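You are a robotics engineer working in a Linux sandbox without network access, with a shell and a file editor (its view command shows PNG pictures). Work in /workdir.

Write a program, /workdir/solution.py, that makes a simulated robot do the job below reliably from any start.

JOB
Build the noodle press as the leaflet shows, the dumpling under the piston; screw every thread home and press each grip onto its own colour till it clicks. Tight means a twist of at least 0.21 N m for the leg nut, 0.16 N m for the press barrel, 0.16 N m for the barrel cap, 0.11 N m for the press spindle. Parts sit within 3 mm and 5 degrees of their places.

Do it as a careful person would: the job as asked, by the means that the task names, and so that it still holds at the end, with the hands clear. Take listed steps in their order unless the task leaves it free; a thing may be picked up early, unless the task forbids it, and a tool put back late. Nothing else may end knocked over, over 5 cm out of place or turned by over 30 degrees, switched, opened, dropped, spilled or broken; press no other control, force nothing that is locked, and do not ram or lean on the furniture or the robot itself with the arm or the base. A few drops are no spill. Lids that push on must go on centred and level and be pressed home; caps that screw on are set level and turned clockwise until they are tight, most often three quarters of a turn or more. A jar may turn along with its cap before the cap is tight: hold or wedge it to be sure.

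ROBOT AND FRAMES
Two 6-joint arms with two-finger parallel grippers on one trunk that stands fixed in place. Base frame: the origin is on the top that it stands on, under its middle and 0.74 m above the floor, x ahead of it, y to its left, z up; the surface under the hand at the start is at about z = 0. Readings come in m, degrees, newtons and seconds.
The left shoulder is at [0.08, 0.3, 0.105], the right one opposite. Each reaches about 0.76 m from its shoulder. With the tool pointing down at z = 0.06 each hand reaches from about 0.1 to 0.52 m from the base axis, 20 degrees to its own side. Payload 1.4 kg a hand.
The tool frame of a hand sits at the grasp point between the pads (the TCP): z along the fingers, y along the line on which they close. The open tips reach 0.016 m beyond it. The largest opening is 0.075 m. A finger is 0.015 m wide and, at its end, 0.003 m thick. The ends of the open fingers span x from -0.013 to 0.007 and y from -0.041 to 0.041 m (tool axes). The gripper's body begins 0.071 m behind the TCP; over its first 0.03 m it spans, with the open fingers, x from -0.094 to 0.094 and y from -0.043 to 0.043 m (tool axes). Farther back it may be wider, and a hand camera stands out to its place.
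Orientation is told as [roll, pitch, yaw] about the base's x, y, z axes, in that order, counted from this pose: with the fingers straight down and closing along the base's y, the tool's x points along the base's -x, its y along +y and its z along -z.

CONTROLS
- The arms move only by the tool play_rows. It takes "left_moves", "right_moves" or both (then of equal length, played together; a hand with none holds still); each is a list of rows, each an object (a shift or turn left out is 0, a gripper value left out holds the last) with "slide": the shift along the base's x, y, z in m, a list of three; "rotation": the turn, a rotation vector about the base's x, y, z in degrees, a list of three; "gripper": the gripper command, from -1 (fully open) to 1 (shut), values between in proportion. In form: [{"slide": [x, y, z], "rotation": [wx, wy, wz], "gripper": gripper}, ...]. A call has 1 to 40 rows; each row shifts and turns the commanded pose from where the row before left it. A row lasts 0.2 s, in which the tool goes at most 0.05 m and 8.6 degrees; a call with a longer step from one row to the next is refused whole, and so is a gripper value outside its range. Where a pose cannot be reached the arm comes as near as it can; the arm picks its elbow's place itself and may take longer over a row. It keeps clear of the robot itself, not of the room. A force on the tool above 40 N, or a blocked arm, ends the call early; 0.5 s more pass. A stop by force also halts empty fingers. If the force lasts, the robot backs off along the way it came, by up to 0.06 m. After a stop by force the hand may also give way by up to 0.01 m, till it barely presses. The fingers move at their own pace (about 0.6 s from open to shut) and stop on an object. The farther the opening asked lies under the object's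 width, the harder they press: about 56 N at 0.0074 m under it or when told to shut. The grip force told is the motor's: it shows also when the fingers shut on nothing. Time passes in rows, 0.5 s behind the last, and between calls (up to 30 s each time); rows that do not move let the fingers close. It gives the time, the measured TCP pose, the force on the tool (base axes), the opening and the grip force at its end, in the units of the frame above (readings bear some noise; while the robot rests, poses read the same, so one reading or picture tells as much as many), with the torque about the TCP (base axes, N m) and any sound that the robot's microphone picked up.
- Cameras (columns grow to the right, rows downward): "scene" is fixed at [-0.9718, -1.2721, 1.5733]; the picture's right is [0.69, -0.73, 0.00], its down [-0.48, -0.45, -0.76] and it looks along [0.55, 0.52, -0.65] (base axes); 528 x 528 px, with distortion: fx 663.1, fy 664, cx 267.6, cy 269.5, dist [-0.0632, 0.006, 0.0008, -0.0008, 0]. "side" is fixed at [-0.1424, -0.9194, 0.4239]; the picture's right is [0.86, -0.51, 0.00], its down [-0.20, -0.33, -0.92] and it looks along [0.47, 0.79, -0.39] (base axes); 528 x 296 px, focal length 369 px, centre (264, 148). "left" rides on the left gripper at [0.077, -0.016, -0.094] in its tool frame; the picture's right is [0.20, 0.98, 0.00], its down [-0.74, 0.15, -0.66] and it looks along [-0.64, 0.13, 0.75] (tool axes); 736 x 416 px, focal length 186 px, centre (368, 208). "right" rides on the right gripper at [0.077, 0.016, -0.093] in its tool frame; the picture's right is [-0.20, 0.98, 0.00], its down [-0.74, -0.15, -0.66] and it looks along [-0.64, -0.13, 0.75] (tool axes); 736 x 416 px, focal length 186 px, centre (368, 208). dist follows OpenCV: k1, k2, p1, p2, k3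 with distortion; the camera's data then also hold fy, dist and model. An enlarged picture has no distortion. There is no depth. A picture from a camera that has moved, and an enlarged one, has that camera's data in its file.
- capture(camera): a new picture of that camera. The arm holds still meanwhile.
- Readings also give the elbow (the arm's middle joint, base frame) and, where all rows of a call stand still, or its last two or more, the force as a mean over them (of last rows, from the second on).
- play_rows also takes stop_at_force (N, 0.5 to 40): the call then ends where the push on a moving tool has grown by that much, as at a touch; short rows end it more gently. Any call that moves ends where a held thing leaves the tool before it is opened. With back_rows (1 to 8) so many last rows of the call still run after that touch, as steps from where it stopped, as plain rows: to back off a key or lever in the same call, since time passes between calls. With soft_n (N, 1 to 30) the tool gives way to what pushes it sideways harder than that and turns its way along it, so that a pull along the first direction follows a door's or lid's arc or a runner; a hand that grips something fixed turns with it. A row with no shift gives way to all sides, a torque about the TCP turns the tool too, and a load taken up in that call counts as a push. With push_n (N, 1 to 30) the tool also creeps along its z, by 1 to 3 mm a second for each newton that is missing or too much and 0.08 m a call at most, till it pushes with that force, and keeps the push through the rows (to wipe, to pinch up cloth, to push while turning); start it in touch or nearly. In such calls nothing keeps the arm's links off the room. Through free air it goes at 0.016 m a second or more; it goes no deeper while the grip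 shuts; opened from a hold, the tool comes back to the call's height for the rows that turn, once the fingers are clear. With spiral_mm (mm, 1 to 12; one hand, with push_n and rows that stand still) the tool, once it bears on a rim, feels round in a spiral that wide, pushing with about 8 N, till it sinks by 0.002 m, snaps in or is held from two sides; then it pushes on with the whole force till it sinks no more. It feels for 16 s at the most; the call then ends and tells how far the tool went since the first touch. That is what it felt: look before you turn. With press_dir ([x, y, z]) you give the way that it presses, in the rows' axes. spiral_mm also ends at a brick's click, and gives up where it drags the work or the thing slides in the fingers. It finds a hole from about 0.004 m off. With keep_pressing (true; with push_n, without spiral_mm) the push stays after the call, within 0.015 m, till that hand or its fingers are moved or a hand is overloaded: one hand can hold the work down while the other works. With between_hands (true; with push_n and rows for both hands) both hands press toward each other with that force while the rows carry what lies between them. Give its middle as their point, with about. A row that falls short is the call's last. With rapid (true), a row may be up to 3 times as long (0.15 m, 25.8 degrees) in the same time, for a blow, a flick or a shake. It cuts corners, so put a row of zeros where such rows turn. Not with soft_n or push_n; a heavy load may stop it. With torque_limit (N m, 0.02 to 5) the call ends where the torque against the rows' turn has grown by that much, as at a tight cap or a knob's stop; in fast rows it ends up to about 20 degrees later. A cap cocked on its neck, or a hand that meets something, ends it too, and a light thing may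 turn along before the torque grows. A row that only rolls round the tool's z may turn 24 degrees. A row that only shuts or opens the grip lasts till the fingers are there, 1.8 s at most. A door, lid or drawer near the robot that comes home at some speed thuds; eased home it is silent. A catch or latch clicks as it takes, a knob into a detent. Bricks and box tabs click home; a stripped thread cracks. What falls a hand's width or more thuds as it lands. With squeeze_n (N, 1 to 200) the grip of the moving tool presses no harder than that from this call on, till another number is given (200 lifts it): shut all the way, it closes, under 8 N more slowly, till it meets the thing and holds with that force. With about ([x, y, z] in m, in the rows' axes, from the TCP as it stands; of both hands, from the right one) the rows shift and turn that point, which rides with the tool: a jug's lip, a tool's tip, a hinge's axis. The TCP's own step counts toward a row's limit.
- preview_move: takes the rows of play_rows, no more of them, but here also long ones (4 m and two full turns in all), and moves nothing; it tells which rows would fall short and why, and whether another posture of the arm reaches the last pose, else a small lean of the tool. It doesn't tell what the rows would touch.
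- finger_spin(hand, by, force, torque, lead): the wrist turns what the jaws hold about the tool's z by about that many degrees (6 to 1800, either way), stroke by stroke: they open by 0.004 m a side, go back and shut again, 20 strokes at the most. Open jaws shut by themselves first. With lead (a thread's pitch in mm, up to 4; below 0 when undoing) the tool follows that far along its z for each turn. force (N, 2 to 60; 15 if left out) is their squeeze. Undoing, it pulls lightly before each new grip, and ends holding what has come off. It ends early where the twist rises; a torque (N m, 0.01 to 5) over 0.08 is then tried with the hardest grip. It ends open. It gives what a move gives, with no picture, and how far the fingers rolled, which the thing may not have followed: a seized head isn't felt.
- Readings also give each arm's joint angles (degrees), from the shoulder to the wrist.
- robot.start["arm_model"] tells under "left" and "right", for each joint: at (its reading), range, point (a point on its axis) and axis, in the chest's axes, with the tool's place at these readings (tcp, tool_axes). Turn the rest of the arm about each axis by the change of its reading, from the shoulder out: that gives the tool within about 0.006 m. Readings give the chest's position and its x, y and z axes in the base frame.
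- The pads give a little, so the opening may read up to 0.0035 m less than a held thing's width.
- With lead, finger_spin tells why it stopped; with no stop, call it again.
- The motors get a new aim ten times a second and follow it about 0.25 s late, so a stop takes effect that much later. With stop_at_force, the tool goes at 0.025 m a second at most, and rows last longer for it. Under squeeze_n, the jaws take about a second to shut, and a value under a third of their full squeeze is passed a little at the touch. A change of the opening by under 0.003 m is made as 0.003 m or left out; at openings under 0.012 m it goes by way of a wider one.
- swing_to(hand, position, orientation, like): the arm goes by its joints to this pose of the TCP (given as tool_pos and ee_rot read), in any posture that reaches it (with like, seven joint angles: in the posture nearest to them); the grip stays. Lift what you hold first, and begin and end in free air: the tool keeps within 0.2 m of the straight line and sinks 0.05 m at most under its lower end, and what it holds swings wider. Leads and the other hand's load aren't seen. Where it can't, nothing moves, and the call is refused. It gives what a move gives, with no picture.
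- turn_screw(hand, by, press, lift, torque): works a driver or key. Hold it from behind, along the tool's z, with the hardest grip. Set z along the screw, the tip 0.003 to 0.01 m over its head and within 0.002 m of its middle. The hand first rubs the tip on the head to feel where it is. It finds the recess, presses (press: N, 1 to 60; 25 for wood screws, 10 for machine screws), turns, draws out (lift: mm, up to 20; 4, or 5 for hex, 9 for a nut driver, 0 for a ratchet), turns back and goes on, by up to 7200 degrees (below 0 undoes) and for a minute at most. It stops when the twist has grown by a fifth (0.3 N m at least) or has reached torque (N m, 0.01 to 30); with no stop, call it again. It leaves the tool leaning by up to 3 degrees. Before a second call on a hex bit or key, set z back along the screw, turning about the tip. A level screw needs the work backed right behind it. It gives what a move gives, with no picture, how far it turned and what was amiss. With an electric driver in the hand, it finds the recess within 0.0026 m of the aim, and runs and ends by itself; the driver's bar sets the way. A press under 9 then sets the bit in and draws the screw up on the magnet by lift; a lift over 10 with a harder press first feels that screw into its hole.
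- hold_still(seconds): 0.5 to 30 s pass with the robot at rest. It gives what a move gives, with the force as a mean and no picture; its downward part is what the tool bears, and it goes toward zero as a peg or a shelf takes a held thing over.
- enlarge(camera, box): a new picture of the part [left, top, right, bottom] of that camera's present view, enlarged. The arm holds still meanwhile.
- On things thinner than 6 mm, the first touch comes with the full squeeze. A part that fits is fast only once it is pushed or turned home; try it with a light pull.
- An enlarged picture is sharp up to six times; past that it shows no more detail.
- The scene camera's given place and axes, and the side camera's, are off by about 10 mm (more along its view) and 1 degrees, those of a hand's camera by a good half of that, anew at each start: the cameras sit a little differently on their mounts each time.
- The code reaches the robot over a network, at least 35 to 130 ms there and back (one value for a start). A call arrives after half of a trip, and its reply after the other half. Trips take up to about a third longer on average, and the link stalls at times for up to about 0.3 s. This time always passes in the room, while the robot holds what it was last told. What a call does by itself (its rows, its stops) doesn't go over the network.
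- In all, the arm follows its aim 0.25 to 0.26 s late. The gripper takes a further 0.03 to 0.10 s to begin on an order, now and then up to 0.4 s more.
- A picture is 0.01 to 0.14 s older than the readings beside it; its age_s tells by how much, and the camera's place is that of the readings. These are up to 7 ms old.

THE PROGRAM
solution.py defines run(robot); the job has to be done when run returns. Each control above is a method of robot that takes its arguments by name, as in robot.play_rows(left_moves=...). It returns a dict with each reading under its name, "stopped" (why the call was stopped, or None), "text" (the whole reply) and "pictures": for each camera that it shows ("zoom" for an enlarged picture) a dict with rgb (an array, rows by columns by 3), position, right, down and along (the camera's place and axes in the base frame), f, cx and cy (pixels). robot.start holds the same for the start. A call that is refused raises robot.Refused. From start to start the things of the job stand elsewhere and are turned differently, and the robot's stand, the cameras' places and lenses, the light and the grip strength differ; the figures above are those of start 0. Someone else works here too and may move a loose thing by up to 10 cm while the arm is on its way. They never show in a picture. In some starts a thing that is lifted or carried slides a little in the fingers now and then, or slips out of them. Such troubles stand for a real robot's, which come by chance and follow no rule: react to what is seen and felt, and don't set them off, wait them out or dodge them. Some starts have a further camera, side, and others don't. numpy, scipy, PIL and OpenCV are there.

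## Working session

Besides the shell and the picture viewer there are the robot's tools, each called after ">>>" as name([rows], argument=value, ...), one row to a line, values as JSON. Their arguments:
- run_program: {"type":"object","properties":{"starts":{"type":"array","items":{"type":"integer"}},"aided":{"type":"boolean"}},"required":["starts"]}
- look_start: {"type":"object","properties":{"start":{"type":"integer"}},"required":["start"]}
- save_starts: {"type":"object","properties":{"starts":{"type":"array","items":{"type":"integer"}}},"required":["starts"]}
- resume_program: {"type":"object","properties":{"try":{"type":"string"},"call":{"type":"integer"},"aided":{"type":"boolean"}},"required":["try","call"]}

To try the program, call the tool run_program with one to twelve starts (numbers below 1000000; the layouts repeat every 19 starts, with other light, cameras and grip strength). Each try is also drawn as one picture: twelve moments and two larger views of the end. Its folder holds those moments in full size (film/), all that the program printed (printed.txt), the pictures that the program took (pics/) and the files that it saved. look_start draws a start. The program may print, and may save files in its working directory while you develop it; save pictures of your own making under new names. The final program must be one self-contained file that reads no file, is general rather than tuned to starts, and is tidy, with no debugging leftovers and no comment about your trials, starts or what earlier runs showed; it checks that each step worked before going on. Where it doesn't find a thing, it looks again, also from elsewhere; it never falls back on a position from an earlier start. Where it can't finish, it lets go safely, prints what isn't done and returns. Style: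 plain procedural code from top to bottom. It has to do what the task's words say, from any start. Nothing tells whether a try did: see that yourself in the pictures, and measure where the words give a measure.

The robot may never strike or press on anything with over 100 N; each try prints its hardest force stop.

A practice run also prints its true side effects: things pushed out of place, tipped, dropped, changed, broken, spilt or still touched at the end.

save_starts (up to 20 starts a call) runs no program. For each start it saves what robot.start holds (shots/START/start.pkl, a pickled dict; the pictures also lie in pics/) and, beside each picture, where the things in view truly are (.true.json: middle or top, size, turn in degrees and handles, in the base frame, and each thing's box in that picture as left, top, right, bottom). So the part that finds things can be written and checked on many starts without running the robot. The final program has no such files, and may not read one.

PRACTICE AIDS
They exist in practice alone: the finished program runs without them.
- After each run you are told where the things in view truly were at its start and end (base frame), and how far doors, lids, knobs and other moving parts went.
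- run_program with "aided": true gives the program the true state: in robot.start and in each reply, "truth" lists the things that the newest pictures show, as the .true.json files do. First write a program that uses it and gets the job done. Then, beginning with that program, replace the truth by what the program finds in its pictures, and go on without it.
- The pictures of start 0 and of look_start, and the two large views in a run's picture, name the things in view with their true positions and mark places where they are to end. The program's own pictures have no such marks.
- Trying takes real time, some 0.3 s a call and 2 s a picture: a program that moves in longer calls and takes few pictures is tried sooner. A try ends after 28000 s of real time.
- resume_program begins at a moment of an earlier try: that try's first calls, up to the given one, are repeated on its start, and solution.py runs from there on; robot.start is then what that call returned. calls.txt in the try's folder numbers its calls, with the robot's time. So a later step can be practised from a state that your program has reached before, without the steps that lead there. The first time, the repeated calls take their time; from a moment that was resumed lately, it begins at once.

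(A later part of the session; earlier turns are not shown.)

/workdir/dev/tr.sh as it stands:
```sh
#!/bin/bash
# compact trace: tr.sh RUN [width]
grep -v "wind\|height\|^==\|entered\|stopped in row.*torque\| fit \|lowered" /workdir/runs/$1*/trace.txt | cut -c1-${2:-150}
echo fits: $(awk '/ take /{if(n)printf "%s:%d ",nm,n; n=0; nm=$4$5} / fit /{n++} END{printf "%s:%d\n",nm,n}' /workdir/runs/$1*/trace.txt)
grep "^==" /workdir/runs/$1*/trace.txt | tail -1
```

```bash
cd /workdir; cat src/p8_fitting.py src/p9_screwing.py
```

```text
# ---------------------------------------------------------------- putting parts in

ENTRIES = {
    # heights over the seat in mm at which the part meets its mouth and at which the hand has taken it far enough,
    # the radius of the fit (below 0 if the part has the hole), and the tilt in degrees with which it is worked in
    "dish": (3.5, 0, 40, 0),
    "leg": (22, 0, 9.9, 15),
    "plate": (25.6, 0, -4.75, 0),
    "nut": (15.6, 7, -4, 12),
    "die": (7, 0, 27, 6),
    "barrel": (7, 5.6, -31, 6),
    "dumpling": (75, 54, 21, 0),
    "piston": (39, 2, 24, 7),
    "cap": (10, 8, -28, 6),
    "spindle": (21, 18, 6, 0),
    "red grip": (17.7, 4, -3.8, 12),
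    "green grip": (17.7, 4, -3.8, 12),
}


def move_part(side, name, frames, pace=0.5):
    """Takes the held part through these poses."""
    return play(side, joints_for(side, tool_for(name, frames)), pace)


def tipped(name, mouth, azimuth, shift, height, share=1.0):
    """The part over its mouth, tipped toward the azimuth, its lowest point that far past the wall and that high."""
    radius, tilt = ENTRIES[kind_of(name)][2:]
    toe = pose([abs(radius) * MM, 0, 0])
    return (mouth @ spin(2, azimuth) @ pose([np.sign(radius) * shift, 0, height]) @ toe @ spin(1, share * tilt * DEG)
            @ inverse(toe) @ spin(2, -azimuth))


def tip_in(side, name, mouth, azimuth):
    """Dips one edge of the part past the rim, slides it against the wall and stands the part up."""
    radius, tilt = ENTRIES[kind_of(name)][2:]
    aside, dip = min(3.5, 0.5 * abs(radius)) * MM, min(2.2, abs(radius) * tilt * DEG) * MM
    for height in (7 * MM, 2.5 * MM, -dip):
        move_part(side, name, tipped(name, mouth, azimuth, -aside, height))
    move_part(side, name, tipped(name, mouth, azimuth, 5 * MM, -dip), 0.08)
    upright = [tipped(name, mouth, azimuth, 4.5 * MM, -dip - (1 - share) * 2 * MM, share) for share in (0.5, 0)]
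    move_part(side, name, np.array([*upright, mouth @ raised(-5 * MM)]), 0.3)


def tipping_ways(side, name, mouth):
    """The azimuths toward which the part can be tipped, the easiest first; a grip must not push the spindle loose."""
    azimuths = np.arange(45, 405, 90 if kind_of(name) == "leg" else 30) * DEG
    if "grip" in name:
        pushes = -(mouth @ spin(2, azimuths))[:, :3, 0]
        azimuths = azimuths[np.cross((mouth - where("spindle"))[:3, 3], pushes)[:, 2] < 0.012]
    tools = tool_for(name, np.array([[tipped(name, mouth, one, shift, -2 * MM) for one in azimuths] for shift in (-4 * MM, 6 * MM)]))
    costs = path_cost(side, tools)
    room = clearance(side, joints_for(side, tools[0]), arms[side]["gap"])
    return [azimuths[index] for index in np.argsort(costs) if costs[index] < np.inf and room[index] > -0.5 * MM]


def work_down(side, name, frame):
    """Lowers a part that has entered, and rocks a leg or the plate where it jams on the way."""
    lower(side, name, frame)
    for _ in range(3 * (kind_of(name) in ("leg", "plate"))):
        jammed = 2 * MM < miss_of(name, frame)[2] < (ENTRIES[kind_of(name)][0] - 4) * MM
        if not jammed or height_over_table(where(side), CAMERA_BALLS) < 4 * MM:
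            return
        angles = np.linspace(0, 4 * np.pi, 25)[1:]
        sway = np.c_[np.cos(angles), np.sin(angles), -angles / 8, np.sin(angles), np.cos(angles), np.sin(angles / 2)]
        move_part(side, name, where(name) @ nudge(sway * spread(2, 2, 1.5, 1)), 0.25)
        lower(side, name, frame)


def slack_of(name):
    """How far off its seat's axis a part may seem to be when it has gone in."""
    return {"dish": 3.5, "dumpling": 4, "piston": 2}.get(name, 1.4) * MM


def aim_at(side, name, mouth, attempt, felt):
    """Where to try the mouth this time; pictures err most along the line of sight, which the rim's felt height shows."""
    sight = mouth[:3, 3] - where(side + " camera")[:3, 3]
    sight /= length(sight)
    unsure = min(attempt, 4) / 4
    deeper = felt * sight[2] / max(sight[2] ** 2, 0.25) * chance.uniform(1 - unsure, 1) + chance.normal() * unsure * 0.8 * MM
    aside = chance.normal(size=6) * unsure * spread(0.5, 0, 0, min(1.5, 0.04 / parts[name]["girth"]))
    return pose(deeper * sight) @ mouth @ nudge(aside)


def push_in(side, name, mouth):
    """Centres the part over the mouth and lowers it straight; a level hand, as on a grip, gives way the most."""
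    move_part(side, name, mouth @ raised(5 * MM))
    settle(side, tool_for(name, mouth @ raised(2 * MM)), 0.7 * MM)
    move_part(side, name, mouth @ raised((-8 if "grip" in name else -4.5) * MM), 0.05)
    if name == "spindle":
        move_part(side, name, mouth @ raised(-4 * MM) @ spin(2, -np.array([5, 10, 15, 20]) * DEG), 0.5)


def holds_fast(side):
    """Pulls lightly, and tells whether the held part has caught in its thread."""
    heights = []
    for _ in range(3):
        slide_to(side, raised(2.5 * MM) @ where(side), 0.1)
        heights.append(where(side)[2, 3])
    if heights[-1] - heights[0] > 3 * MM:
        return False
    slide_to(side, raised(-1 * MM) @ where(side), 0.1)
    return True


def enter(side, name, holder, seat):
    """Works the held part into the mouth over its seat, as far as the hand can take it; tells whether it went in."""
    height, enough, _, tilt = ENTRIES[kind_of(name)]
    shallow = height - enough < 3.2
    by_turns = shallow or "grip" in name
    felt = 0.0
    for attempt in range(8):
        mouth = aim_at(side, name, where(holder) @ seat @ raised(height * MM), attempt, felt)
        if strain(side, tool_for(name, mouth @ raised(-5 * MM))) == np.inf:
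            break
        ways = tipping_ways(side, name, mouth) if tilt and not (by_turns and attempt % 2 == 0) else []
        if ways:
            tip_in(side, name, mouth, ways[attempt // (1 + by_turns) % min(len(ways), 4)])
        else:
            push_in(side, name, mouth)
        doubt("base", spread(0.4, 0, 0, 0.2))
        for needed in (2.5 * MM, 0.8 * MM):
            if miss_of(name, mouth)[2] < -needed and not shallow:
                work_down(side, name, where(holder) @ seat @ raised(enough * MM))
                if miss_of(name, mouth)[2] < -6.5 * MM and length(miss_of(name, mouth)[:2]) < 5 * MM:
                    return True
            look_at_fit(side, name, holder, seat)
            mouth = where(holder) @ seat @ raised(height * MM)
            miss = miss_of(name, mouth)
            centred = length(miss[:2]) < slack_of(name) * (1 + attempt / 6)
            if centred and name != "spindle" and miss[2] < (0 if shallow else -min(6, 0.6 * (height - enough))) * MM:
                return True
            if shallow or not centred or miss[2] > -0.8 * MM:
                break
        if kind_of(name) in THREADS and holds_fast(side):
            return True
        felt = np.clip(miss[2] + 0.4 * MM, -2 * MM, 2 * MM)
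        slide_to(side, raised(8 * MM - miss_of(name, mouth)[2]) @ where(side), 0.2)
        look_at_fit(side, name, holder, seat)
    slide_to(side, raised(0.025) @ where(side), 0.2)
    return False


def look_at_fit(side, name, holder, seat):
    around = np.vstack([corners_of(name), apply(where(holder) @ seat, parts[name]["corners"])])
    matches = inspect(side, holder, name, around=around)
    if rig["base astray"] and matches[0] < SEEN:
        lose("base")
        raise Trouble("the base is no longer where it was")
    check_held(side, name, matches[1])


# ---------------------------------------------------------------- screwing

THREADS = {  # the pitch in mm, and the grasps for turning
    "nut": (1.25, [((0, 0), (12,), 27, (0,), 0, 0)]),
    "barrel": (2, [((0, 0), (36,), 55, (0,), 0, 0)]),
    "cap": (2, [((0, 0), (3,), 62, (0,), 0, 0)]),
    "spindle": (4, [((x, 0), (55.5,), 16.5, (0, 180), tilt, abs(tilt) / 45 + abs(x) / 40)
                    for x in (0, -17, 17) for tilt in (-42, -32, -22, -12, 0, 12, 22, 32, 42)]),
}
TIGHT = 0.5  # N m: more than any of the threads needs, by more than the joints' friction adds to the reading
STROKE_STEP = 5 * DEG
NIP = 3 * DEG


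def pitch_of(name):
    """How far the part sinks as it is turned by one radian."""
    return THREADS[kind_of(name)][0] * MM / (2 * np.pi)


def sweeps_of(free):
    """How far clockwise a stroke can go from each step of a full turn, given at which steps the hand is free."""
    sweeps, count = np.zeros(free.shape), free.shape[-1]
    for index in range(2 * count - 1, -1, -1):
        sweeps[..., index % count] = free[..., index % count] * (sweeps[..., (index + 1) % count] + STROKE_STEP)
    return sweeps - STROKE_STEP


def joints_round(side, name, grasps):
    return joints_for(side, where(name) @ spin(2, -np.arange(0, 2 * np.pi, STROKE_STEP)) @ grasps[..., None, :, :])


def free_sweeps(side, name, grasp, gap):
    joints = joints_round(side, name, grasp)
    return sweeps_of((joint_room(joints) > 4 * DEG) & (clearance(side, joints, gap, skip=[name, OTHER[side]]) > 0))


def plan_stroke(side, name):
    """The grasp, in the part's frame, from which the hand can turn the part farthest."""
    grasps, widths, dislikes = grasps_of(THREADS[kind_of(name)][1])
    starts = slice(1 if parts[name]["repeats"] else None)
    if name == "spindle":
        balls = moved_balls(grasps, np.vstack([hand_balls(widths[0] + more) for more in (5 * MM, OPENING)]))
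        rooms = distance_to(parts[name], balls[..., :3].reshape(-1, 3)).reshape(len(grasps), -1) - balls[..., 3]
        dislikes = dislikes + 9 * (rooms.min(axis=1) < 0.4 * MM)
    bounds = sweeps_of(joint_room(joints_round(side, name, grasps)) > 4 * DEG)[:, starts].max(axis=1) - 0.3 * dislikes
    best = {"worth": -np.inf}
    for number in np.argsort(-bounds)[:12]:
        if bounds[number] > best["worth"]:
            sweeps = free_sweeps(side, name, grasps[number], open_gap(widths[number]))[starts]
            plan = {"grasp": spin(2, -sweeps.argmax() * STROKE_STEP) @ grasps[number], "width": widths[number],
                    "sweep": sweeps.max(), "worth": sweeps.max() - 0.3 * dislikes[number]}
            best = max(best, plan, key=lambda one: one["worth"])
    return best


def wind(side, name, angle, pace, lead=0.0, **options):
    """Turns the part on clockwise, the motors being ahead by the lead; tells how far it went and what stopped it."""
    frame, tool, joints = where(name), where(side), arms[side]["joints"]
    angles = lead + np.linspace(0, angle, 3 + int(abs(angle) / STROKE_STEP))[1:]
    tools = frame @ raised(-angles * pitch_of(name)) @ spin(2, -angles) @ inverse(frame) @ tool
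    stopped = play(side, joints_for(side, tools), pace, **options)
    rough = (joints - arms[side]["joints"])[[0, 5]].sum()
    done = rough - heading(spin(2, rough) @ where(side) @ inverse(tool))
    if belief["parent"][name] != side:
        belief["value"][name] = belief["value"][name] @ raised(-done * pitch_of(name)) @ spin(2, -done)
        doubt(name, spread(0.05, 0.3, 0.1, 4))
    return done, stopped


def swing_back(side, name, plan):
    """Opens the hand and takes it to the stroke's start: round the part if that way is free."""
    here, gap, start = inverse(where(name)) @ where(side), open_gap(plan["width"]), where(name) @ plan["grasp"]
    angle = heading(plan["grasp"] @ inverse(here)) % (2 * np.pi)
    angle -= 2 * np.pi * (angle > 300 * DEG)
    shares = np.linspace(0, 1, 3 + int(abs(angle) / STROKE_STEP))[1:]
    joints = joints_for(side, where(name) @ spin(2, shares * angle) @ between(here, spin(2, -angle) @ plan["grasp"], shares))
    smooth = np.abs(np.diff(joints, axis=0)).max() < 25 * DEG
    if smooth and length(apply(here, PAD) - apply(plan["grasp"], PAD)) < 0.03 and clearance(side, joints, gap)[len(joints) // 8:].min() > -0.5 * MM:
        stopped = play(side, joints, 2.4, gap=gap, squeeze_n=200)
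    else:
        set_gap(side, max(gap, arms[side]["gap"]), squeeze_n=200)
        get_clear(side)
        set_gap(side, gap)
        stopped = not come_to(side, start)
    if stopped:
        raise Trouble("the hand could not get round it")
    miss = miss_of(side, start)
    if abs(miss[2]) > 1.5 * MM or length(miss[:2]) > 3 * MM:
        settle(side, start, 1.5 * MM)


def twist_on(side, name):
    """The torque with which the hand turns the part clockwise about its own axis."""
    return (arms[side]["torque"] + np.cross((where(side) - where(name))[:3, 3], arms[side]["force"]))[2]


def tighten(side, name, sweep, twist=TIGHT):
    """Turns the seated part on in small steps, with the hardest grip; tells whether the twist was reached."""
    set_gap(side, 0, squeeze_n=200)
    lead = 0.0
    for _ in range(min(round(sweep / NIP), 20)):
        done, stopped = wind(side, name, NIP, 0.3, lead)
        lead += NIP - done
        if stopped or twist_on(side, name) > twist:
            return not stopped
    return False


def note_coaxial(name, holder, seat):
    """Takes in that the part is on its seat's axis, at whatever height and turn."""
    here = inverse(where(holder) @ seat) @ where(name)
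    constrain(name, holder, seat @ raised(here[2, 3]) @ spin(2, heading(here)), spread(0.3, 100, 0.5, 100))


def height_in_thread(side, name, holder, seat):
    """Looks at the part and tells how far it is above its seat."""
    confirm(side, name)
    miss = miss_of(name, where(holder) @ seat)
    if length(miss[:2]) > 2.5 * MM or lean(inverse(where(holder) @ seat) @ where(name)) > 4 * DEG:
        raise Trouble("it does not sit in its thread")
    note_coaxial(name, holder, seat)
    return miss[2]


def screw_home(side, name, holder, seat):
    """Turns a part that sits in its thread, stroke by stroke, till it is seated and tight."""
    if plan_stroke(OTHER[side], name)["worth"] > 1.3 * max(plan_stroke(side, name)["worth"], 0) + 15 * DEG:
        withdraw(side)
        side = OTHER[side]
    park(OTHER[side])
    travel_left = ENTRIES[kind_of(name)][1] * MM / pitch_of(name) + 4 * np.pi
    stopped = None
    for stroke in range(60):
        if stroke % 2 == 0 or stopped or name == "spindle":
            height = height_in_thread(side, name, holder, seat)
        plan = plan_stroke(side, name)
        if plan["worth"] < 5 * DEG or travel_left < 0:
            break
        swing_back(side, name, plan)
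        if stopped and height < 2.5 * MM:
            if tighten(side, name, plan["sweep"]):
                withdraw(side)
                return
            stopped, travel_left = None, travel_left - np.pi
            continue
        squeeze = np.clip(0.54 / plan["width"], 9, 20)
        done, stopped = wind(side, name, plan["sweep"], 2.4, gap=0, squeeze_n=squeeze, torque_limit=0.13)
        travel_left -= max(done, np.pi / 2)
        if stopped:
            set_gap(side, open_gap(plan["width"]), squeeze_n=200)
    raise Trouble("it did not come tight")
```

```bash
cd /workdir; cat src/pa_job.py; cat dev/traced.py; cat dev/full.py dev/stress.py
```

```text
# ---------------------------------------------------------------- the job

STEPS = (  # the leaflet's order: each part, what it goes on, and its seat's height there in mm
    ("dish", "base", 14), ("leg 1", "base", 14), ("leg 2", "base", 14), ("leg 3", "base", 14), ("plate", "base", 84.4),
    ("nut 1", "leg 1", 80.4), ("nut 2", "leg 2", 80.4), ("nut 3", "leg 3", 80.4), ("die", "plate", 10),
    ("barrel", "plate", 10), ("dumpling", "barrel", 3), ("piston", "barrel", 39), ("cap", "barrel", 68),
    ("spindle", "cap", 6), ("red grip", "spindle", 61.3), ("green grip", "spindle", 61.3))
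PINCH_GAP = 0.06
PINCHED = 0.0364
HANDY = 1.7
ATTEMPTS = 12


def seats_of(name, height):
    """The poses in its holder's frame at which the part is in place."""
    if "grip" in name:
        return pose([PIN_X[name.split()[0]] * MM, 0, height * MM]) @ likenesses(name)
    if "leg" not in name:
        return raised(height * MM) @ likenesses("nut" if name in ("spindle", "dumpling") else name)
    sockets = spin(2, LEG_ANGLES) @ pose([0.08, 0, height * MM])
    taken = [belief["value"][other][:2, 3] for other in rig["done"] if "leg" in other]
    return np.concatenate([socket @ likenesses(name) for socket in sockets
                           if all(length(socket[:2, 3] - place) > 0.03 for place in taken)])


def seat_under(name, holder, seats):
    """The seat on which the part sits, or in whose thread; None if it is elsewhere."""
    offsets = inverse(where(holder) @ seats) @ where(name)
    best = np.argmin(length(offsets[:, :3, 3]) + 0.01 * np.abs(heading(offsets)))
    centred = length(offsets[best, :2, 3]) < (4 if name in ("dish", "dumpling") else 2.5) * MM
    highest = ENTRIES[kind_of(name)][0] + (2.5 if name == "spindle" else 0.5) if kind_of(name) in THREADS else 10 if "grip" in name else 2.5
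    entered = offsets[best, 2, 3] < highest * MM
    return seats[best] if centred and entered and lean(offsets[best]) < 5 * DEG else None


def goals_of(name, holder, seats):
    """Where the hand has to take the part, from how far above it comes, and how far it then has to turn it."""
    mouth, release = ENTRIES[kind_of(name)][:2]
    sweep = {"nut": 30, "barrel": 60, "cap": 60, "spindle": 30}.get(kind_of(name), 0) * DEG
    return where(holder) @ seats @ raised(release * MM), (mouth - release + 12) * MM, sweep


def plan_from(name, frame, goals):
    """The plan to take the part to the goals, if it lay at this pose."""
    value, parent = belief["value"][name], belief["parent"][name]
    belief["value"][name], belief["parent"][name] = frame, None
    plan = plan_move(name, *goals)
    belief["value"][name], belief["parent"][name] = value, parent
    return plan


def nearest_arm(point):
    return "left" if point[1] > 0 else "right"


def handy_rests(name, goals, limit):
    """Poses on the table, each with those that look the same, from which the part can be taken handily to the goals."""
    places = free_places(name, [nearest_arm(middle_of(name)), nearest_arm(where("base")[:3, 3])])
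    fallen = lean(where(name) @ likenesses(name)).min() > 25 * DEG
    tips = [tip for tip in TIPS[kind_of(name)] if tip == 0 or fallen and tip * DEG < max(100 * DEG, lean(where(name)) + 0.3)]
    tips = tips or TIPS[kind_of(name)]
    for number, place in enumerate(places[:80:2]):
        rests = [frame for tip, frame in resting_poses(name, True) if tip == tips[number % len(tips)]]
        rest = rests[chance.integers(len(rests))]
        onward = plan_from(name, pose(place) @ rest, goals)
        if onward and onward["placing"] < min(limit, HANDY + 0.1 * number) and onward["cost"] < 2 * HANDY + 0.1 * number:
            leans = (0, -9, 9) if lean(rest) > 45 * DEG and name != "spindle" else (0,)
            frames = [pose(place) @ on_table(name, pose(axes=rest[:3, :3]) @ spin(0, one * DEG)) for one in leans]
            yield np.concatenate([frame @ likenesses(name) for frame in frames])


def plan_shift(name, goals, limit, depth=2):
    """A plan, with its poses, to set the part down where it can be taken on to the goals, if need be by more shifts."""
    plans, beyond_reach = [], []
    for _, frames in zip(range(10), handy_rests(name, goals, limit)):
        plan = plan_move(name, frames, 0.02)
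        if plan and plan["cost"] < 2 * HANDY:
            return plan, frames
        plans += [(plan, frames)] if plan else []
        beyond_reach.append(frames)
    if depth and beyond_reach and not plans:
        return plan_shift(name, (np.concatenate(beyond_reach[:3]), 0.02), np.inf, depth - 1)
    return min(plans, key=lambda one: one[0]["cost"], default=(None, None))


def bring(name, holder, seats):
    """Gets the part into a hand and over one of its seats; tells the arm and that seat."""
    plan = plan_move(name, *goals_of(name, holder, seats))
    for shifts in range(4):
        if plan and plan["cost"] + plan["placing"] < (3 + shifts) * HANDY and plan["placing"] < (1 + shifts / 2) * HANDY:
            break
        shift, frames = plan_shift(name, goals_of(name, holder, seats), plan["placing"] - 0.7 if plan else np.inf)
        if shift:
            take(name, shift)
            set_down(shift["side"], name, frames)
        elif plan:
            break
        else:
            rescue = plan_rescue(name)
            take(name, rescue)
            put_aside(rescue["side"], name)
        plan = plan_move(name, *goals_of(name, holder, seats))
    if plan is None:
        raise Trouble("no grasp was found")
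    take(name, plan)
    for _ in range(3):
        in_hand = belief["value"][name]
        seat = seats[hover(plan["side"], name, *goals_of(name, holder, seats))]
        look_at_fit(plan["side"], name, holder, seat)
        if length(twist_of(inverse(in_hand) @ belief["value"][name])[3:]) < 8 * DEG:
            break
    return plan["side"], seat


def plan_pinch(name):
    """The arm and the grasp with which a level hand has one finger over a grip and the other under the bar."""
    ways = spin(2, np.arange(0, 360, 7.5) * DEG)[:, None] @ spin(0, np.array([90, -90]) * DEG)
    grasps = (raised(10 * MM) @ ways @ pose(-PAD / 2)).reshape(-1, 4, 4)
    paths = pick_poses(name, where(name) @ grasps)[:3]
    costs = np.array([path_cost(side, paths) + crowding(side, paths, PINCH_GAP) for side in SIDES])
    costs += rig["unrest"] * chance.random(costs.shape)
    for arm, way in zip(*np.unravel_index(np.argsort(costs, axis=None)[:20], costs.shape)):
        if costs[arm, way] < np.inf and permitted(SIDES[arm], paths[::-1, way], PINCH_GAP):
            return SIDES[arm], grasps[way]
    raise Trouble("the hand can't get at it")


def press_home(name):
    """Squeezes a grip down its pin till it clicks, and with that hold makes sure that the spindle is still tight."""
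    side, grasp = plan_pinch(name)
    park(OTHER[side])
    set_gap(side, PINCH_GAP, squeeze_n=200)
    if not travel(side, joints_for(side, drawn_back(where(name) @ grasp, 0.05))):
        raise Trouble("the way to it is blocked")
    for back in (0.03, 0.0):
        if min(inspect(side, "spindle", name)) < SEEN - 0.1:
            confirm(side, name)
            raise Trouble("it does not show well")
        slide_to(side, drawn_back(where(name) @ grasp, back), 0.3)
        settle(side, drawn_back(where(name) @ grasp, back), 1 * MM + back / 30)
    set_gap(side, 0)
    if abs(arms[side]["gap"] - PINCHED) < 3 * MM:
        tighten(side, "spindle", 8 * NIP, 0.33)
    set_gap(side, PINCH_GAP)
    doubt(name, spread(0.1, 3, 0.5, 0))
    draw_back(side)
    confirm(side, name)
    if not rig["clicked"]:
        raise Trouble("it did not click")


def put_in(name, holder, seats):
    """Takes the part as far into its place as the hand can, and lets go; tells the arm."""
    rig["clicked"] = False
    side, seat = bring(name, holder, seats)
    if "grip" in name and wrong_way_round(side, holder):
        raise Trouble("the pins stand the other way round")
    if not enter(side, name, holder, seat):
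        raise Trouble("it did not go in")
    if name == "dumpling":
        settle(side, tool_for(name, where(holder) @ seat @ raised(ENTRIES[name][1] * MM)))
    let_go(side, name, holder)
    doubt("base", spread(0.4, 0, 0, 0.2))
    fall = miss_of(name, where(holder) @ seat)[2] / MM - ENTRIES[kind_of(name)][1]
    doubt(name, spread(3, max(1.5, 0.7 * fall), 2, 2))
    note_coaxial(name, holder, seat)
    if name == "dumpling":
        believe(name, seat, spread(2, 0.5, 0.5, 1), holder)
    if kind_of(name) not in THREADS:
        draw_back(side)
    confirm(side, name)
    return side


def find(name, holder, seats):
    """Looks for a part that is not where it was: where it may have dropped back or in, then all over the table."""
    last = rig["last seen"].get(name, where("base"))[:3, 3]
    seat = seats[np.argmin(length((where(holder) @ seats)[:, :3, 3] - last))]
    guesses = [(holder, seat @ raised(ENTRIES[kind_of(name)][1] * MM * (kind_of(name) in THREADS)))]
    rig["floor"] = 0.1
    for parent, frame in guesses + [rig["taken from"][name]] if name in rig["taken from"] else ():
        if name not in parts and length(((where(parent) @ frame)[:3, 3] - last)[:2]) < 0.04:
            add_part(name, frame, spread(2, 1, 1.5, 3), parent)
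            if look_from_elsewhere(nearest_arm(last), name) < SEEN + 0.15:
                del parts[name]
    if name in parts:
        return
    reach, views = 0.1 + 0.12 * rig["unrest"], round(2 + 5 * rig["unrest"])
    if not explore([name], last * [1, 1, 0], reach, views, fallen=True) and not comb(name, last * [1, 1, 0], 3):
        raise Trouble("it was not found")
    side = fresh_view(nearest_arm(middle_of(name)), name)
    match = inspect(side, name)[0] if side else 1.0
    if (inspect(side, name)[0] if side and wrong_way_round(side, name) else match) < SEEN + 0.1:
        del parts[name]
        raise Trouble("what was taken for it is something else")


def recover():
    """Frees both hands after a step that went wrong."""
    for side in SIDES:
        withdraw(side)
        for name in held_by(side):
            put_aside(side, name)


def install(name, holder, height):
    """Does one step of the leaflet, trying again after any trouble; tells whether it is done."""
    for attempt in range(ATTEMPTS):
        rig["unrest"] = 0.4 * attempt
        try:
            if attempt:
                recover()
            if "base" not in parts:
                rig["floor"] = 0.1
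                find_base()
            seats, side = seats_of(name, height), nearest_arm(middle_of("base"))
            if name not in parts:
                find(name, holder, seats)
            elif attempt and belief["parent"][name] == holder:
                doubt("base", spread(1.5, 0, 0, 0.7))
                doubt(name, spread(1, 1, 1, 2))
                look_from_elsewhere(side, name)
            rig["floor"] = 0.0
            if seat_under(name, holder, seats) is None:
                side = put_in(name, holder, seats)
            seat = seat_under(name, holder, seats)
            if seat is None:
                raise Trouble("it does not sit in its place")
            if kind_of(name) in THREADS:
                screw_home(side, name, holder, seat)
            if "grip" in name:
                press_home(name)
            rig["done"].append(name)
            return True
        except Exception as trouble:
            print(f"{name}: {trouble}")
    return False


def leave():
    """Sets down what is still held and takes both hands away from the press."""
    for _ in range(3):
        try:
            recover()
            if all([park(side) for side in SIDES]):
                return
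        except Exception as trouble:
            print(f"leaving: {trouble}")


def get_ready():
    """Takes stock, anew after any trouble; tells whether that worked."""
    for attempt in range(4):
        try:
            if attempt:
                recover()
            take_stock()
            return True
        except Exception as trouble:
            print(f"looking round: {trouble}")
    return False


def run(robot):
    wake(robot)
    for step in STEPS if get_ready() else ():
        if not install(*step) and "grip" not in step[0]:
            break
    leave()
    missing = [name for name, _, _ in STEPS if name not in rig["done"]]
    print("Not done: " + ", ".join(missing) if missing else "The press is built.")
from harness import *
import builtins
def near_truth(name):
    if name not in parts: return []
    return [(t[0][:2],t[1],t[2],t[3][0]) for t in truth_of(kind_of(name).split()[0] if 'grip' in name else kind_of(name)) if length(t[0]-middle_of(name))<.035][:1]
def wrap(fn,before=None,after=None):
    f=getattr(eng,fn)
    def g(*a,**k):
        x=before(*a,**k) if before else None
        r=f(*a,**k)
        if after: after(r,x,*a,**k)
        return r
    setattr(eng,fn,g)
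def now(): return '[%d t%.0f]'%(H['n'],H['last']['t'])
def F(side): r=H['last']; return 'F%s T%.2f g%.1f'%(np.round(r[side+'_wrist_force']).astype(int),r[side+'_ft_torque'][2],r[side+'_finger_gap']/MM)
def rel(name,holder,seat): return mmdeg(miss_of(name,where(holder)@seat)).round(1)[:5] if name in parts else None
wrap('take',lambda name,plan: print(now(),'take',name,plan['side'],'cost %.2f placing %.2f tilt %.0f'%(plan['cost'],plan['placing'],lean(plan['grasp']@DOWNWARD)/DEG),where(name)[:3,3].round(3)))
wrap('set_down',lambda side,name,frames: print(now(),'set down',name))
wrap('look_at_fit',lambda side,name,holder,seat: rel(name,holder,seat),lambda r,x,side,name,holder,seat: print('  ',now(),'fit',x,rel(name,holder,seat),F(side),near_truth(name)))
wrap('enter',None,lambda r,x,side,name,holder,seat: print('  ',now(),'entered' if r else 'NOT ENTERED',rel(name,holder,seat),F(side)))
wrap('wind',None,lambda r,x,side,name,angle,pace,*a,**o: print('  ',now(),'wind %.0f/%.0f tilt %.0f z%.1f'%(r[0]/DEG,angle/DEG,lean(where(side)@DOWNWARD)/DEG,where(name)[2,3]/MM),F(side),near_truth(name)))
wrap('height_in_thread',None,lambda r,x,side,name,holder,seat: print('  ',now(),'height %.1f'%(r/MM)))
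wrap('find',lambda name,*a: print(now(),'find',name),lambda r,x,name,*a: print(now(),'found',name,where(name)[:3,3].round(3),'lean %.0f'%(lean(where(name))/DEG),near_truth(name)))
def _done(r,x,name,holder,height):
    print(now(),'DONE' if r else 'FAILED',name,near_truth(name)); checkpoint(name)
wrap('install',None,_done)
def do(*names):
    for step in STEPS:
        if step[0] in names: assert eng.install(*step)
wrap('lower',None,lambda r,x,side,name,frame: print('  ',now(),'lowered',mmdeg(miss_of(name,frame)).round(1)[:5],F(side),near_truth(name)))
def _stock(r,x):
    compare(H['truth']) if H['truth'] else None; checkpoint('stock')
wrap('take_stock',None,_stock)
_fl=eng.fit_loosely
def _loose(name,picture,dev,*a):
    r=_fl(name,picture,dev,*a)
    if r and abs(dev[0]-.0025)<1e-6: print('  ',now(),'way round',name,'%.2f'%r['match'])
    return r
eng.fit_loosely=_loose
_tk=eng.track
def _track(name,picture):
    v=belief['value'][name]; r=_tk(name,picture)
    if belief['parent'][name] in SIDES:
        d=twist_of(inverse(v)@belief['value'][name])
        if length(d[3:5])>5*DEG or length(d[:3])>4*MM: print('  ',now(),'SLID',name,'%.2f'%r,mmdeg(d).round(1))
    return r
eng.track=_track
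def whole(robot):
    H['last']=robot.start; H['truth']=robot.start.get('truth',[]); H['show']=1
    eng.run(robot)

wrap('look_from_elsewhere',None,lambda r,x,side,name: print('  ',now(),'looked from elsewhere',name,'%.2f'%r,near_truth(name)))

_lr=eng.likely_rests
def _likely(name,picture,spots):
    g=_lr(name,picture,spots)
    st=state(); st['belief']=belief|{'cover':belief['cover'].astype(np.float32)}; st['comb']=(name,spots,H['truth'])
    pickle.dump((st,{'rgb':cv2.imencode('.jpg',picture['rgb'],[cv2.IMWRITE_JPEG_QUALITY,97])[1],'f':picture['f'],'cx':picture['centre'][0]+.5,'cy':picture['centre'][1]+.5},picture['side']),open('c%04d.pkl'%H['n'],'wb'))
    if g[0][0]>.45: print('  ',now(),'comb',['%.2f'%a for a,b in g],g[0][1][:3,3].round(3))
    return g
eng.likely_rests=_likely
def all_truth(name): return [(t[0][:2],t[2],t[3][0]) for t in truth_of(kind_of(name).split()[0] if 'grip' in name else kind_of(name))]
wrap('comb',lambda name,*a: print('  ',now(),'combing; truth',all_truth(name)))
def stress(names,seed=0,sigma=.05):
    rng=np.random.default_rng(seed); left=set(names); _hover=eng.hover
    def hover(side,name,goals,rise,sweep=0.):
        if name in left and rise!=.02:
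            left.discard(name); way=reachable_goals(side,name,goals,rise,sweep)[0]
            for _ in range(20):
                if travel(side,joints_for(side,pose([*rng.normal(size=2)*sigma,rise+rng.uniform(.0,.03)])@tool_for(name,goals[way]))): break
            print(now(),'DROP',name,'at',where(name)[:3,3].round(3),'base',where('base')[:2,3].round(3))
            lose(name); set_gap(side,arms[side]['gap']+.01); raise Trouble('dropped')
        return _hover(side,name,goals,rise,sweep)
    eng.hover=hover

def yaws(): return [t['yaw'] for w in ('press spindle','barrel cap','press barrel','press base') for t in H['truth'] if t['name']==w]
wrap('tighten',lambda side,name,*a: print('  ',now(),'tighten',name,yaws()),lambda r,x,side,name,*a: print('  ',now(),'tightened',r,'twist %.2f'%twist_on(side,name),F(side),yaws()))
wrap('plan_pinch',None,lambda r,x,name: print('  ',now(),'pinch',name,r[0],yaws(),near_truth(name)))
wrap('wind',None,lambda r,x,side,name,angle,*a,**o: print('  ',now(),'nip %.1f twist %.2f'%(r[0]/DEG,twist_on(side,name)),F(side),yaws()) if name=='spindle' and abs(angle)<4*DEG else 0)

def _print(*a,**k):
    e=sys.exc_info()[1]
    if e is not None and not isinstance(e,Trouble): traceback.print_exc(file=sys.stdout)
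    builtins.print(*a,**k)
eng.print=_print

def stress2(names,seed=0,low=.15):
    rng=np.random.default_rng(seed); left=set(names); _hover=eng.hover
    def hover(side,name,goals,rise,sweep=0.):
        if name in left and rise!=.02:
            left.discard(name); way=reachable_goals(side,name,goals,rise,sweep)[0]
            corners=next(ways_to(side,joints_for(side,raised(rise)@tool_for(name,goals[way]))))
            path=np.vstack([joint_line(a,b)[1:] for a,b in zip(corners,corners[1:])]); u=rng.uniform(low,1.05)
            path=path[:max(3,int(u*len(path)))]; rows=rows_through(tell_motors(side,path),.75)
            gap=arms[side]['gap']; rows[-1].update(grip_row(gap+.012)); rows+=[{'slide':[0,0,0]}]*2
            frame=where(name); attach(name,None)
            for k in range(0,len(rows),40): eng.order('play_rows',**{side+'_moves':rows[k:k+40]})
            believe(name,where(side)@inverse(true_chain(side,corners[0])[6])@frame,FIXED); start_afresh(side)
            print(now(),'DROP',name,'u %.2f at'%u,where(name)[:3,3].round(3),'base',where('base')[:2,3].round(3))
            lose(name); set_gap(side,0); raise Trouble('dropped')
        return _hover(side,name,goals,rise,sweep)
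    eng.hover=hover
def skip_screwing(*kinds):
    f=eng.screw_home
    eng.screw_home=lambda side,name,holder,seat: eng.withdraw(side) if kind_of(name) in kinds else f(side,name,holder,seat)
wrap('plan_rescue',None,lambda r,x,name: print(now(),'RESCUE',name,r['side'],'%.1f'%r['cost']) or r.update(placing=0))
def go_on():
    f=eng.install
    eng.install=lambda name,holder,h: f(name,holder,h) or kind_of(name) in ('nut','die','dumpling','piston','dish')
def traced_run(robot):
    import contextlib
    with open('trace.txt','w',buffering=1) as f, contextlib.redirect_stdout(f):
        guard(whole)(robot)
    L=open('trace.txt').read().split('\n')
    keep=[l[:130] for l in L if l and not l.startswith((' ','==','[')) and 'dropped' not in l or 'FAILED' in l]
    print('\n'.join(keep[-25:]))
def _hf(side):
    z=[where(side)[2,3]]; f=eng.slide_to
    def s(*a,**k):
        r=f(*a,**k); z.append(where(side)[2,3]); return r
    eng.slide_to=s
    try: r=_holds(side)
    finally: eng.slide_to=f
    print('  ',now(),'pull',r,(np.diff(z)/MM).round(1),F(side),truth_of('press base')); return r
_holds=eng.holds_fast if hasattr(eng,'holds_fast') else None; eng.holds_fast=_hf
import sys; sys.path.insert(0,'/workdir/dev')
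from traced import *
import contextlib
def run(robot):
    eng.ATTEMPTS=5
    with open('trace.txt','w',buffering=1) as f, contextlib.redirect_stdout(f):
        guard(whole)(robot)
    L=open('trace.txt').read().split('\n')
    keep=[l[:130] for l in L if l and not l.startswith((' ','==','[')) or 'FAILED' in l or 'SLID' in l]
    print('\n'.join(keep[-25:]))
import sys; sys.path.insert(0,'/workdir/dev')
from traced import *
def run(robot):
    eng.ATTEMPTS=8
    stress2([s[0] for s in STEPS[9:]],seed=int(time.time())); go_on()
    traced_run(robot)
```

```bash
cd /workdir; ls runs/076* | head; dev/tr.sh 076 150 | grep -v comb | head -70; grep -n '"dish"' -A8 src/p2_shapes.py | head -40; cat dev/bt.py
```

```text
c1831.pkl
c1832.pkl
c1833.pkl
c1834.pkl
c1835.pkl
c1836.pkl
c1837.pkl
c1838.pkl
c1839.pkl
c1840.pkl
  gauge [11.82 -2.24  1.9 ] median 1.7 missing: []
[122 t143] take dish right cost 1.17 placing 0.35 tilt 33 [0.163 0.196 0.   ]
dish: the fingers did not close on it
[142 t167] take dish right cost 1.64 placing 0.46 tilt 33 [0.162 0.195 0.   ]
dish: something is in the hand's way
[150 t172] take dish right cost 2.45 placing 0.63 tilt 34 [0.16  0.194 0.001]
   [165 t183] SLID dish 0.66 [ 7.2 10.   3.6  3.2 -1.2 -5.3]
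   [166] TROUBLE in order: it slipped out of the hand
dish: it slipped out of the hand
[168 t187] find dish
   [172 t197] looked from elsewhere dish 0.99 [([0.164, 0.225], 134.0, 0, 0.0)]
[172 t197] found dish [0.163 0.205 0.001] lean 0 [([0.164, 0.225], 134.0, 0, 0.0)]
[176 t199] take dish right cost 3.17 placing 1.01 tilt 39 [0.163 0.205 0.001]
dish: it is no longer where it was
[189 t210] take dish right cost 3.63 placing 1.07 tilt 43 [0.165 0.221 0.001]
   [195 t212] way round dish 0.67
   [195 t212] way round dish 0.31
   [205 t221] SLID dish 0.43 [ 3.2  1.1  2.6  1.  -1.4 -1.5]
   [206] TROUBLE in order: it slipped out of the hand
dish: it slipped out of the hand
[208 t226] find dish
   [212 t235] looked from elsewhere dish 0.17 [([0.172, 0.261], 123.0, 0, 0.0)]
   [220 t243] way round dish 0.97
   [220 t243] way round dish 0.50
[220 t243] found dish [ 0.17   0.264 -0.001] lean 1 [([0.172, 0.261], 123.0, 0, 0.0)]
[222 t243] take dish right cost 4.31 placing 0.62 tilt 36 [ 0.17   0.264 -0.001]
   [229 t253] way round dish 0.65
   [229 t253] way round dish 0.43
dish: something is in the hand's way
[307 t255] take dish right cost 4.71 placing 0.52 tilt 34 [ 0.174  0.262 -0.001]
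   [313 t266] way round dish 0.76
   [313 t266] way round dish 0.40
   [323 t276] SLID dish 0.76 [-0.6  9.6  2.  -1.8 -0.8 -0.2]
   [324] TROUBLE in order: it slipped out of the hand
dish: it slipped out of the hand
[326 t280] find dish
   [330 t290] looked from elsewhere dish 0.99 [([0.173, 0.284], 123.0, 0, 0.0)]
[330 t290] found dish [ 0.171  0.286 -0.   ] lean 0 [([0.173, 0.284], 123.0, 0, 0.0)]
[331 t290] take dish right cost 3.60 placing 0.64 tilt 33 [ 0.171  0.286 -0.   ]
   [338 t300] way round dish 0.74
   [338 t300] way round dish 0.30
dish: something is in the hand's way
[338 t300] FAILED dish [([0.173, 0.284], 123.0, 0, 0.0)]
[338 t300] take leg 1 right cost 0.69 placing 0.26 tilt 8 [ 0.365 -0.409  0.006]
[369 t342] DONE leg 1 [([0.29, -0.265], -82.0, 0, 0.014)]
[369 t342] take leg 2 right cost 0.95 placing 0.56 tilt 15 [ 0.381 -0.451  0.006]
[406 t388] DONE leg 2 [([0.419, -0.317], -51.0, 0, 0.014)]
[406 t388] take leg 3 right cost 0.99 placing 0.56 tilt 15 [ 0.399 -0.503  0.004]
[446 t440] DONE leg 3 [([0.399, -0.179], -22.0, 0, 0.014)]
[446 t440] take plate right cost 0.92 placing 0.74 tilt 15 [ 0.283 -0.02  -0.   ]
[483 t487] DONE plate []
[572 t492] take nut 1 left cost 2.32 placing 0.88 tilt 23 [ 0.151 -0.24  -0.   ]
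   [575] left hand out of reach, approached as far as the arm can: row 24 (row 24: the arm would meet the robot's body; short by 0.015 m and 1.0 degre
nut 1: the way to it is blocked
[583 t509] take nut 1 right cost 2.42 placing 1.47 tilt 15 [ 0.151 -0.24  -0.   ]
nut 1: the hand would come too near the robot's body
[593 t523] take nut 1 right cost 3.03 placing 1.55 tilt 8 [ 0.152 -0.239 -0.   ]
nut 1: the way to it is blocked
[621 t528] take nut 1 right cost 3.18 placing 1.35 tilt 15 [ 0.152 -0.239 -0.   ]
nut 1: the hand would come too near the robot's body
[637 t540] take nut 1 right cost 2.76 placing 1.66 tilt 15 [ 0.152 -0.239 -0.   ]
nut 1: the way to it is blocked
[665 t547] take nut 1 right cost 2.80 placing 1.47 tilt 15 [ 0.152 -0.239 -0.   ]
nut 1: the way to it is blocked
[703 t556] take nut 1 right cost 3.13 placing 0.62 tilt 0 [ 0.152 -0.239 -0.   ]
   [709] right hand out of reach, approached as far as the arm can: row 4 (row 4: the arm would meet the robot's body; short by 0.006 m and 6.0 degree
nut 1: the way to it is blocked
[741 t568] take nut 1 right cost 1.92 placing 1.07 tilt 15 [ 0.152 -0.239 -0.   ]
nut 1: the hand would come too near the robot's body
[750 t580] FAILED nut 1 [([0.133, -0.237], -26.0, 0, 0.0)]
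97:    "dish": shape("pale", 0, turned([(0, 0), (38, 0), (55.7, 28), (36, 2), (0, 2)], (1, 2), (1,))),
98-    "leg": shape(
99-        "pale", 4, block(7, 7, 0, 70.4, shown="top bottom sides"), turned([(4, 70.4), (4, 95), (3, 96), (0, 96)], (2,), (0,))),
100-    "plate": shape(
101-        "red", 3,
102-        turned([(20.7, 0), (39, 0), (39, 10), (31.3, 10), (31.3, 17), (27.6, 17), (27.6, 10), (20.7, 10), (20.7, 0)], (4, 5)),
103-        *three_times(
104-            block(23.5, 13, 0, 10, (56.5, 0)), turned([(13, 0), (13, 10), (5, 10), (5, 0), (13, 0)], (2,), at=(80, 0)),
105-            {"edges": [one for z in (0, 10) for one in (
# belief against truth in snapshots: bt.py RUN A B name truthword
from harness import *
import glob
run,a,b,name,word=sys.argv[1],int(sys.argv[2]),int(sys.argv[3]),sys.argv[4],sys.argv[5]
d=sorted(glob.glob('/workdir/runs/%s*'%run))[-1]; L={n:r for n,c,k,r in pickle.load(open(d+'/log.pkl','rb'))}
M={int(l[1:l.index(']')]):l for l in open(d+'/matches.txt')}
for f in sorted(glob.glob(d+'/s[0-9]*.pkl')):
    n=int(f[-8:-4])
    if a<=n<=b:
        p=snapshot(f); s=p['side']; tr=[t for t in L[n].get('truth',[]) if word in t['name']]
        if name not in parts: print(n,'-',[t['centre'] for t in tr]); continue
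        tr.sort(key=lambda t:length(np.array(t['centre'])-middle_of(name)))
        m=re.search(name+r' ([\d.]+)',M.get(n,''))
        print(n,s[0],belief['parent'][name],'bel',(middle_of(name)/MM).round(1),'lean %.0f'%(lean(where(name))/DEG),'tru',tr and (tr[0]['centre'],tr[0]['tilt']),'in tool',(apply(inverse(where(s)),middle_of(name))/MM).round(1),'sd',(deviations_of(name,s)[:3]/MM).round(1),m and m.group(1))
```

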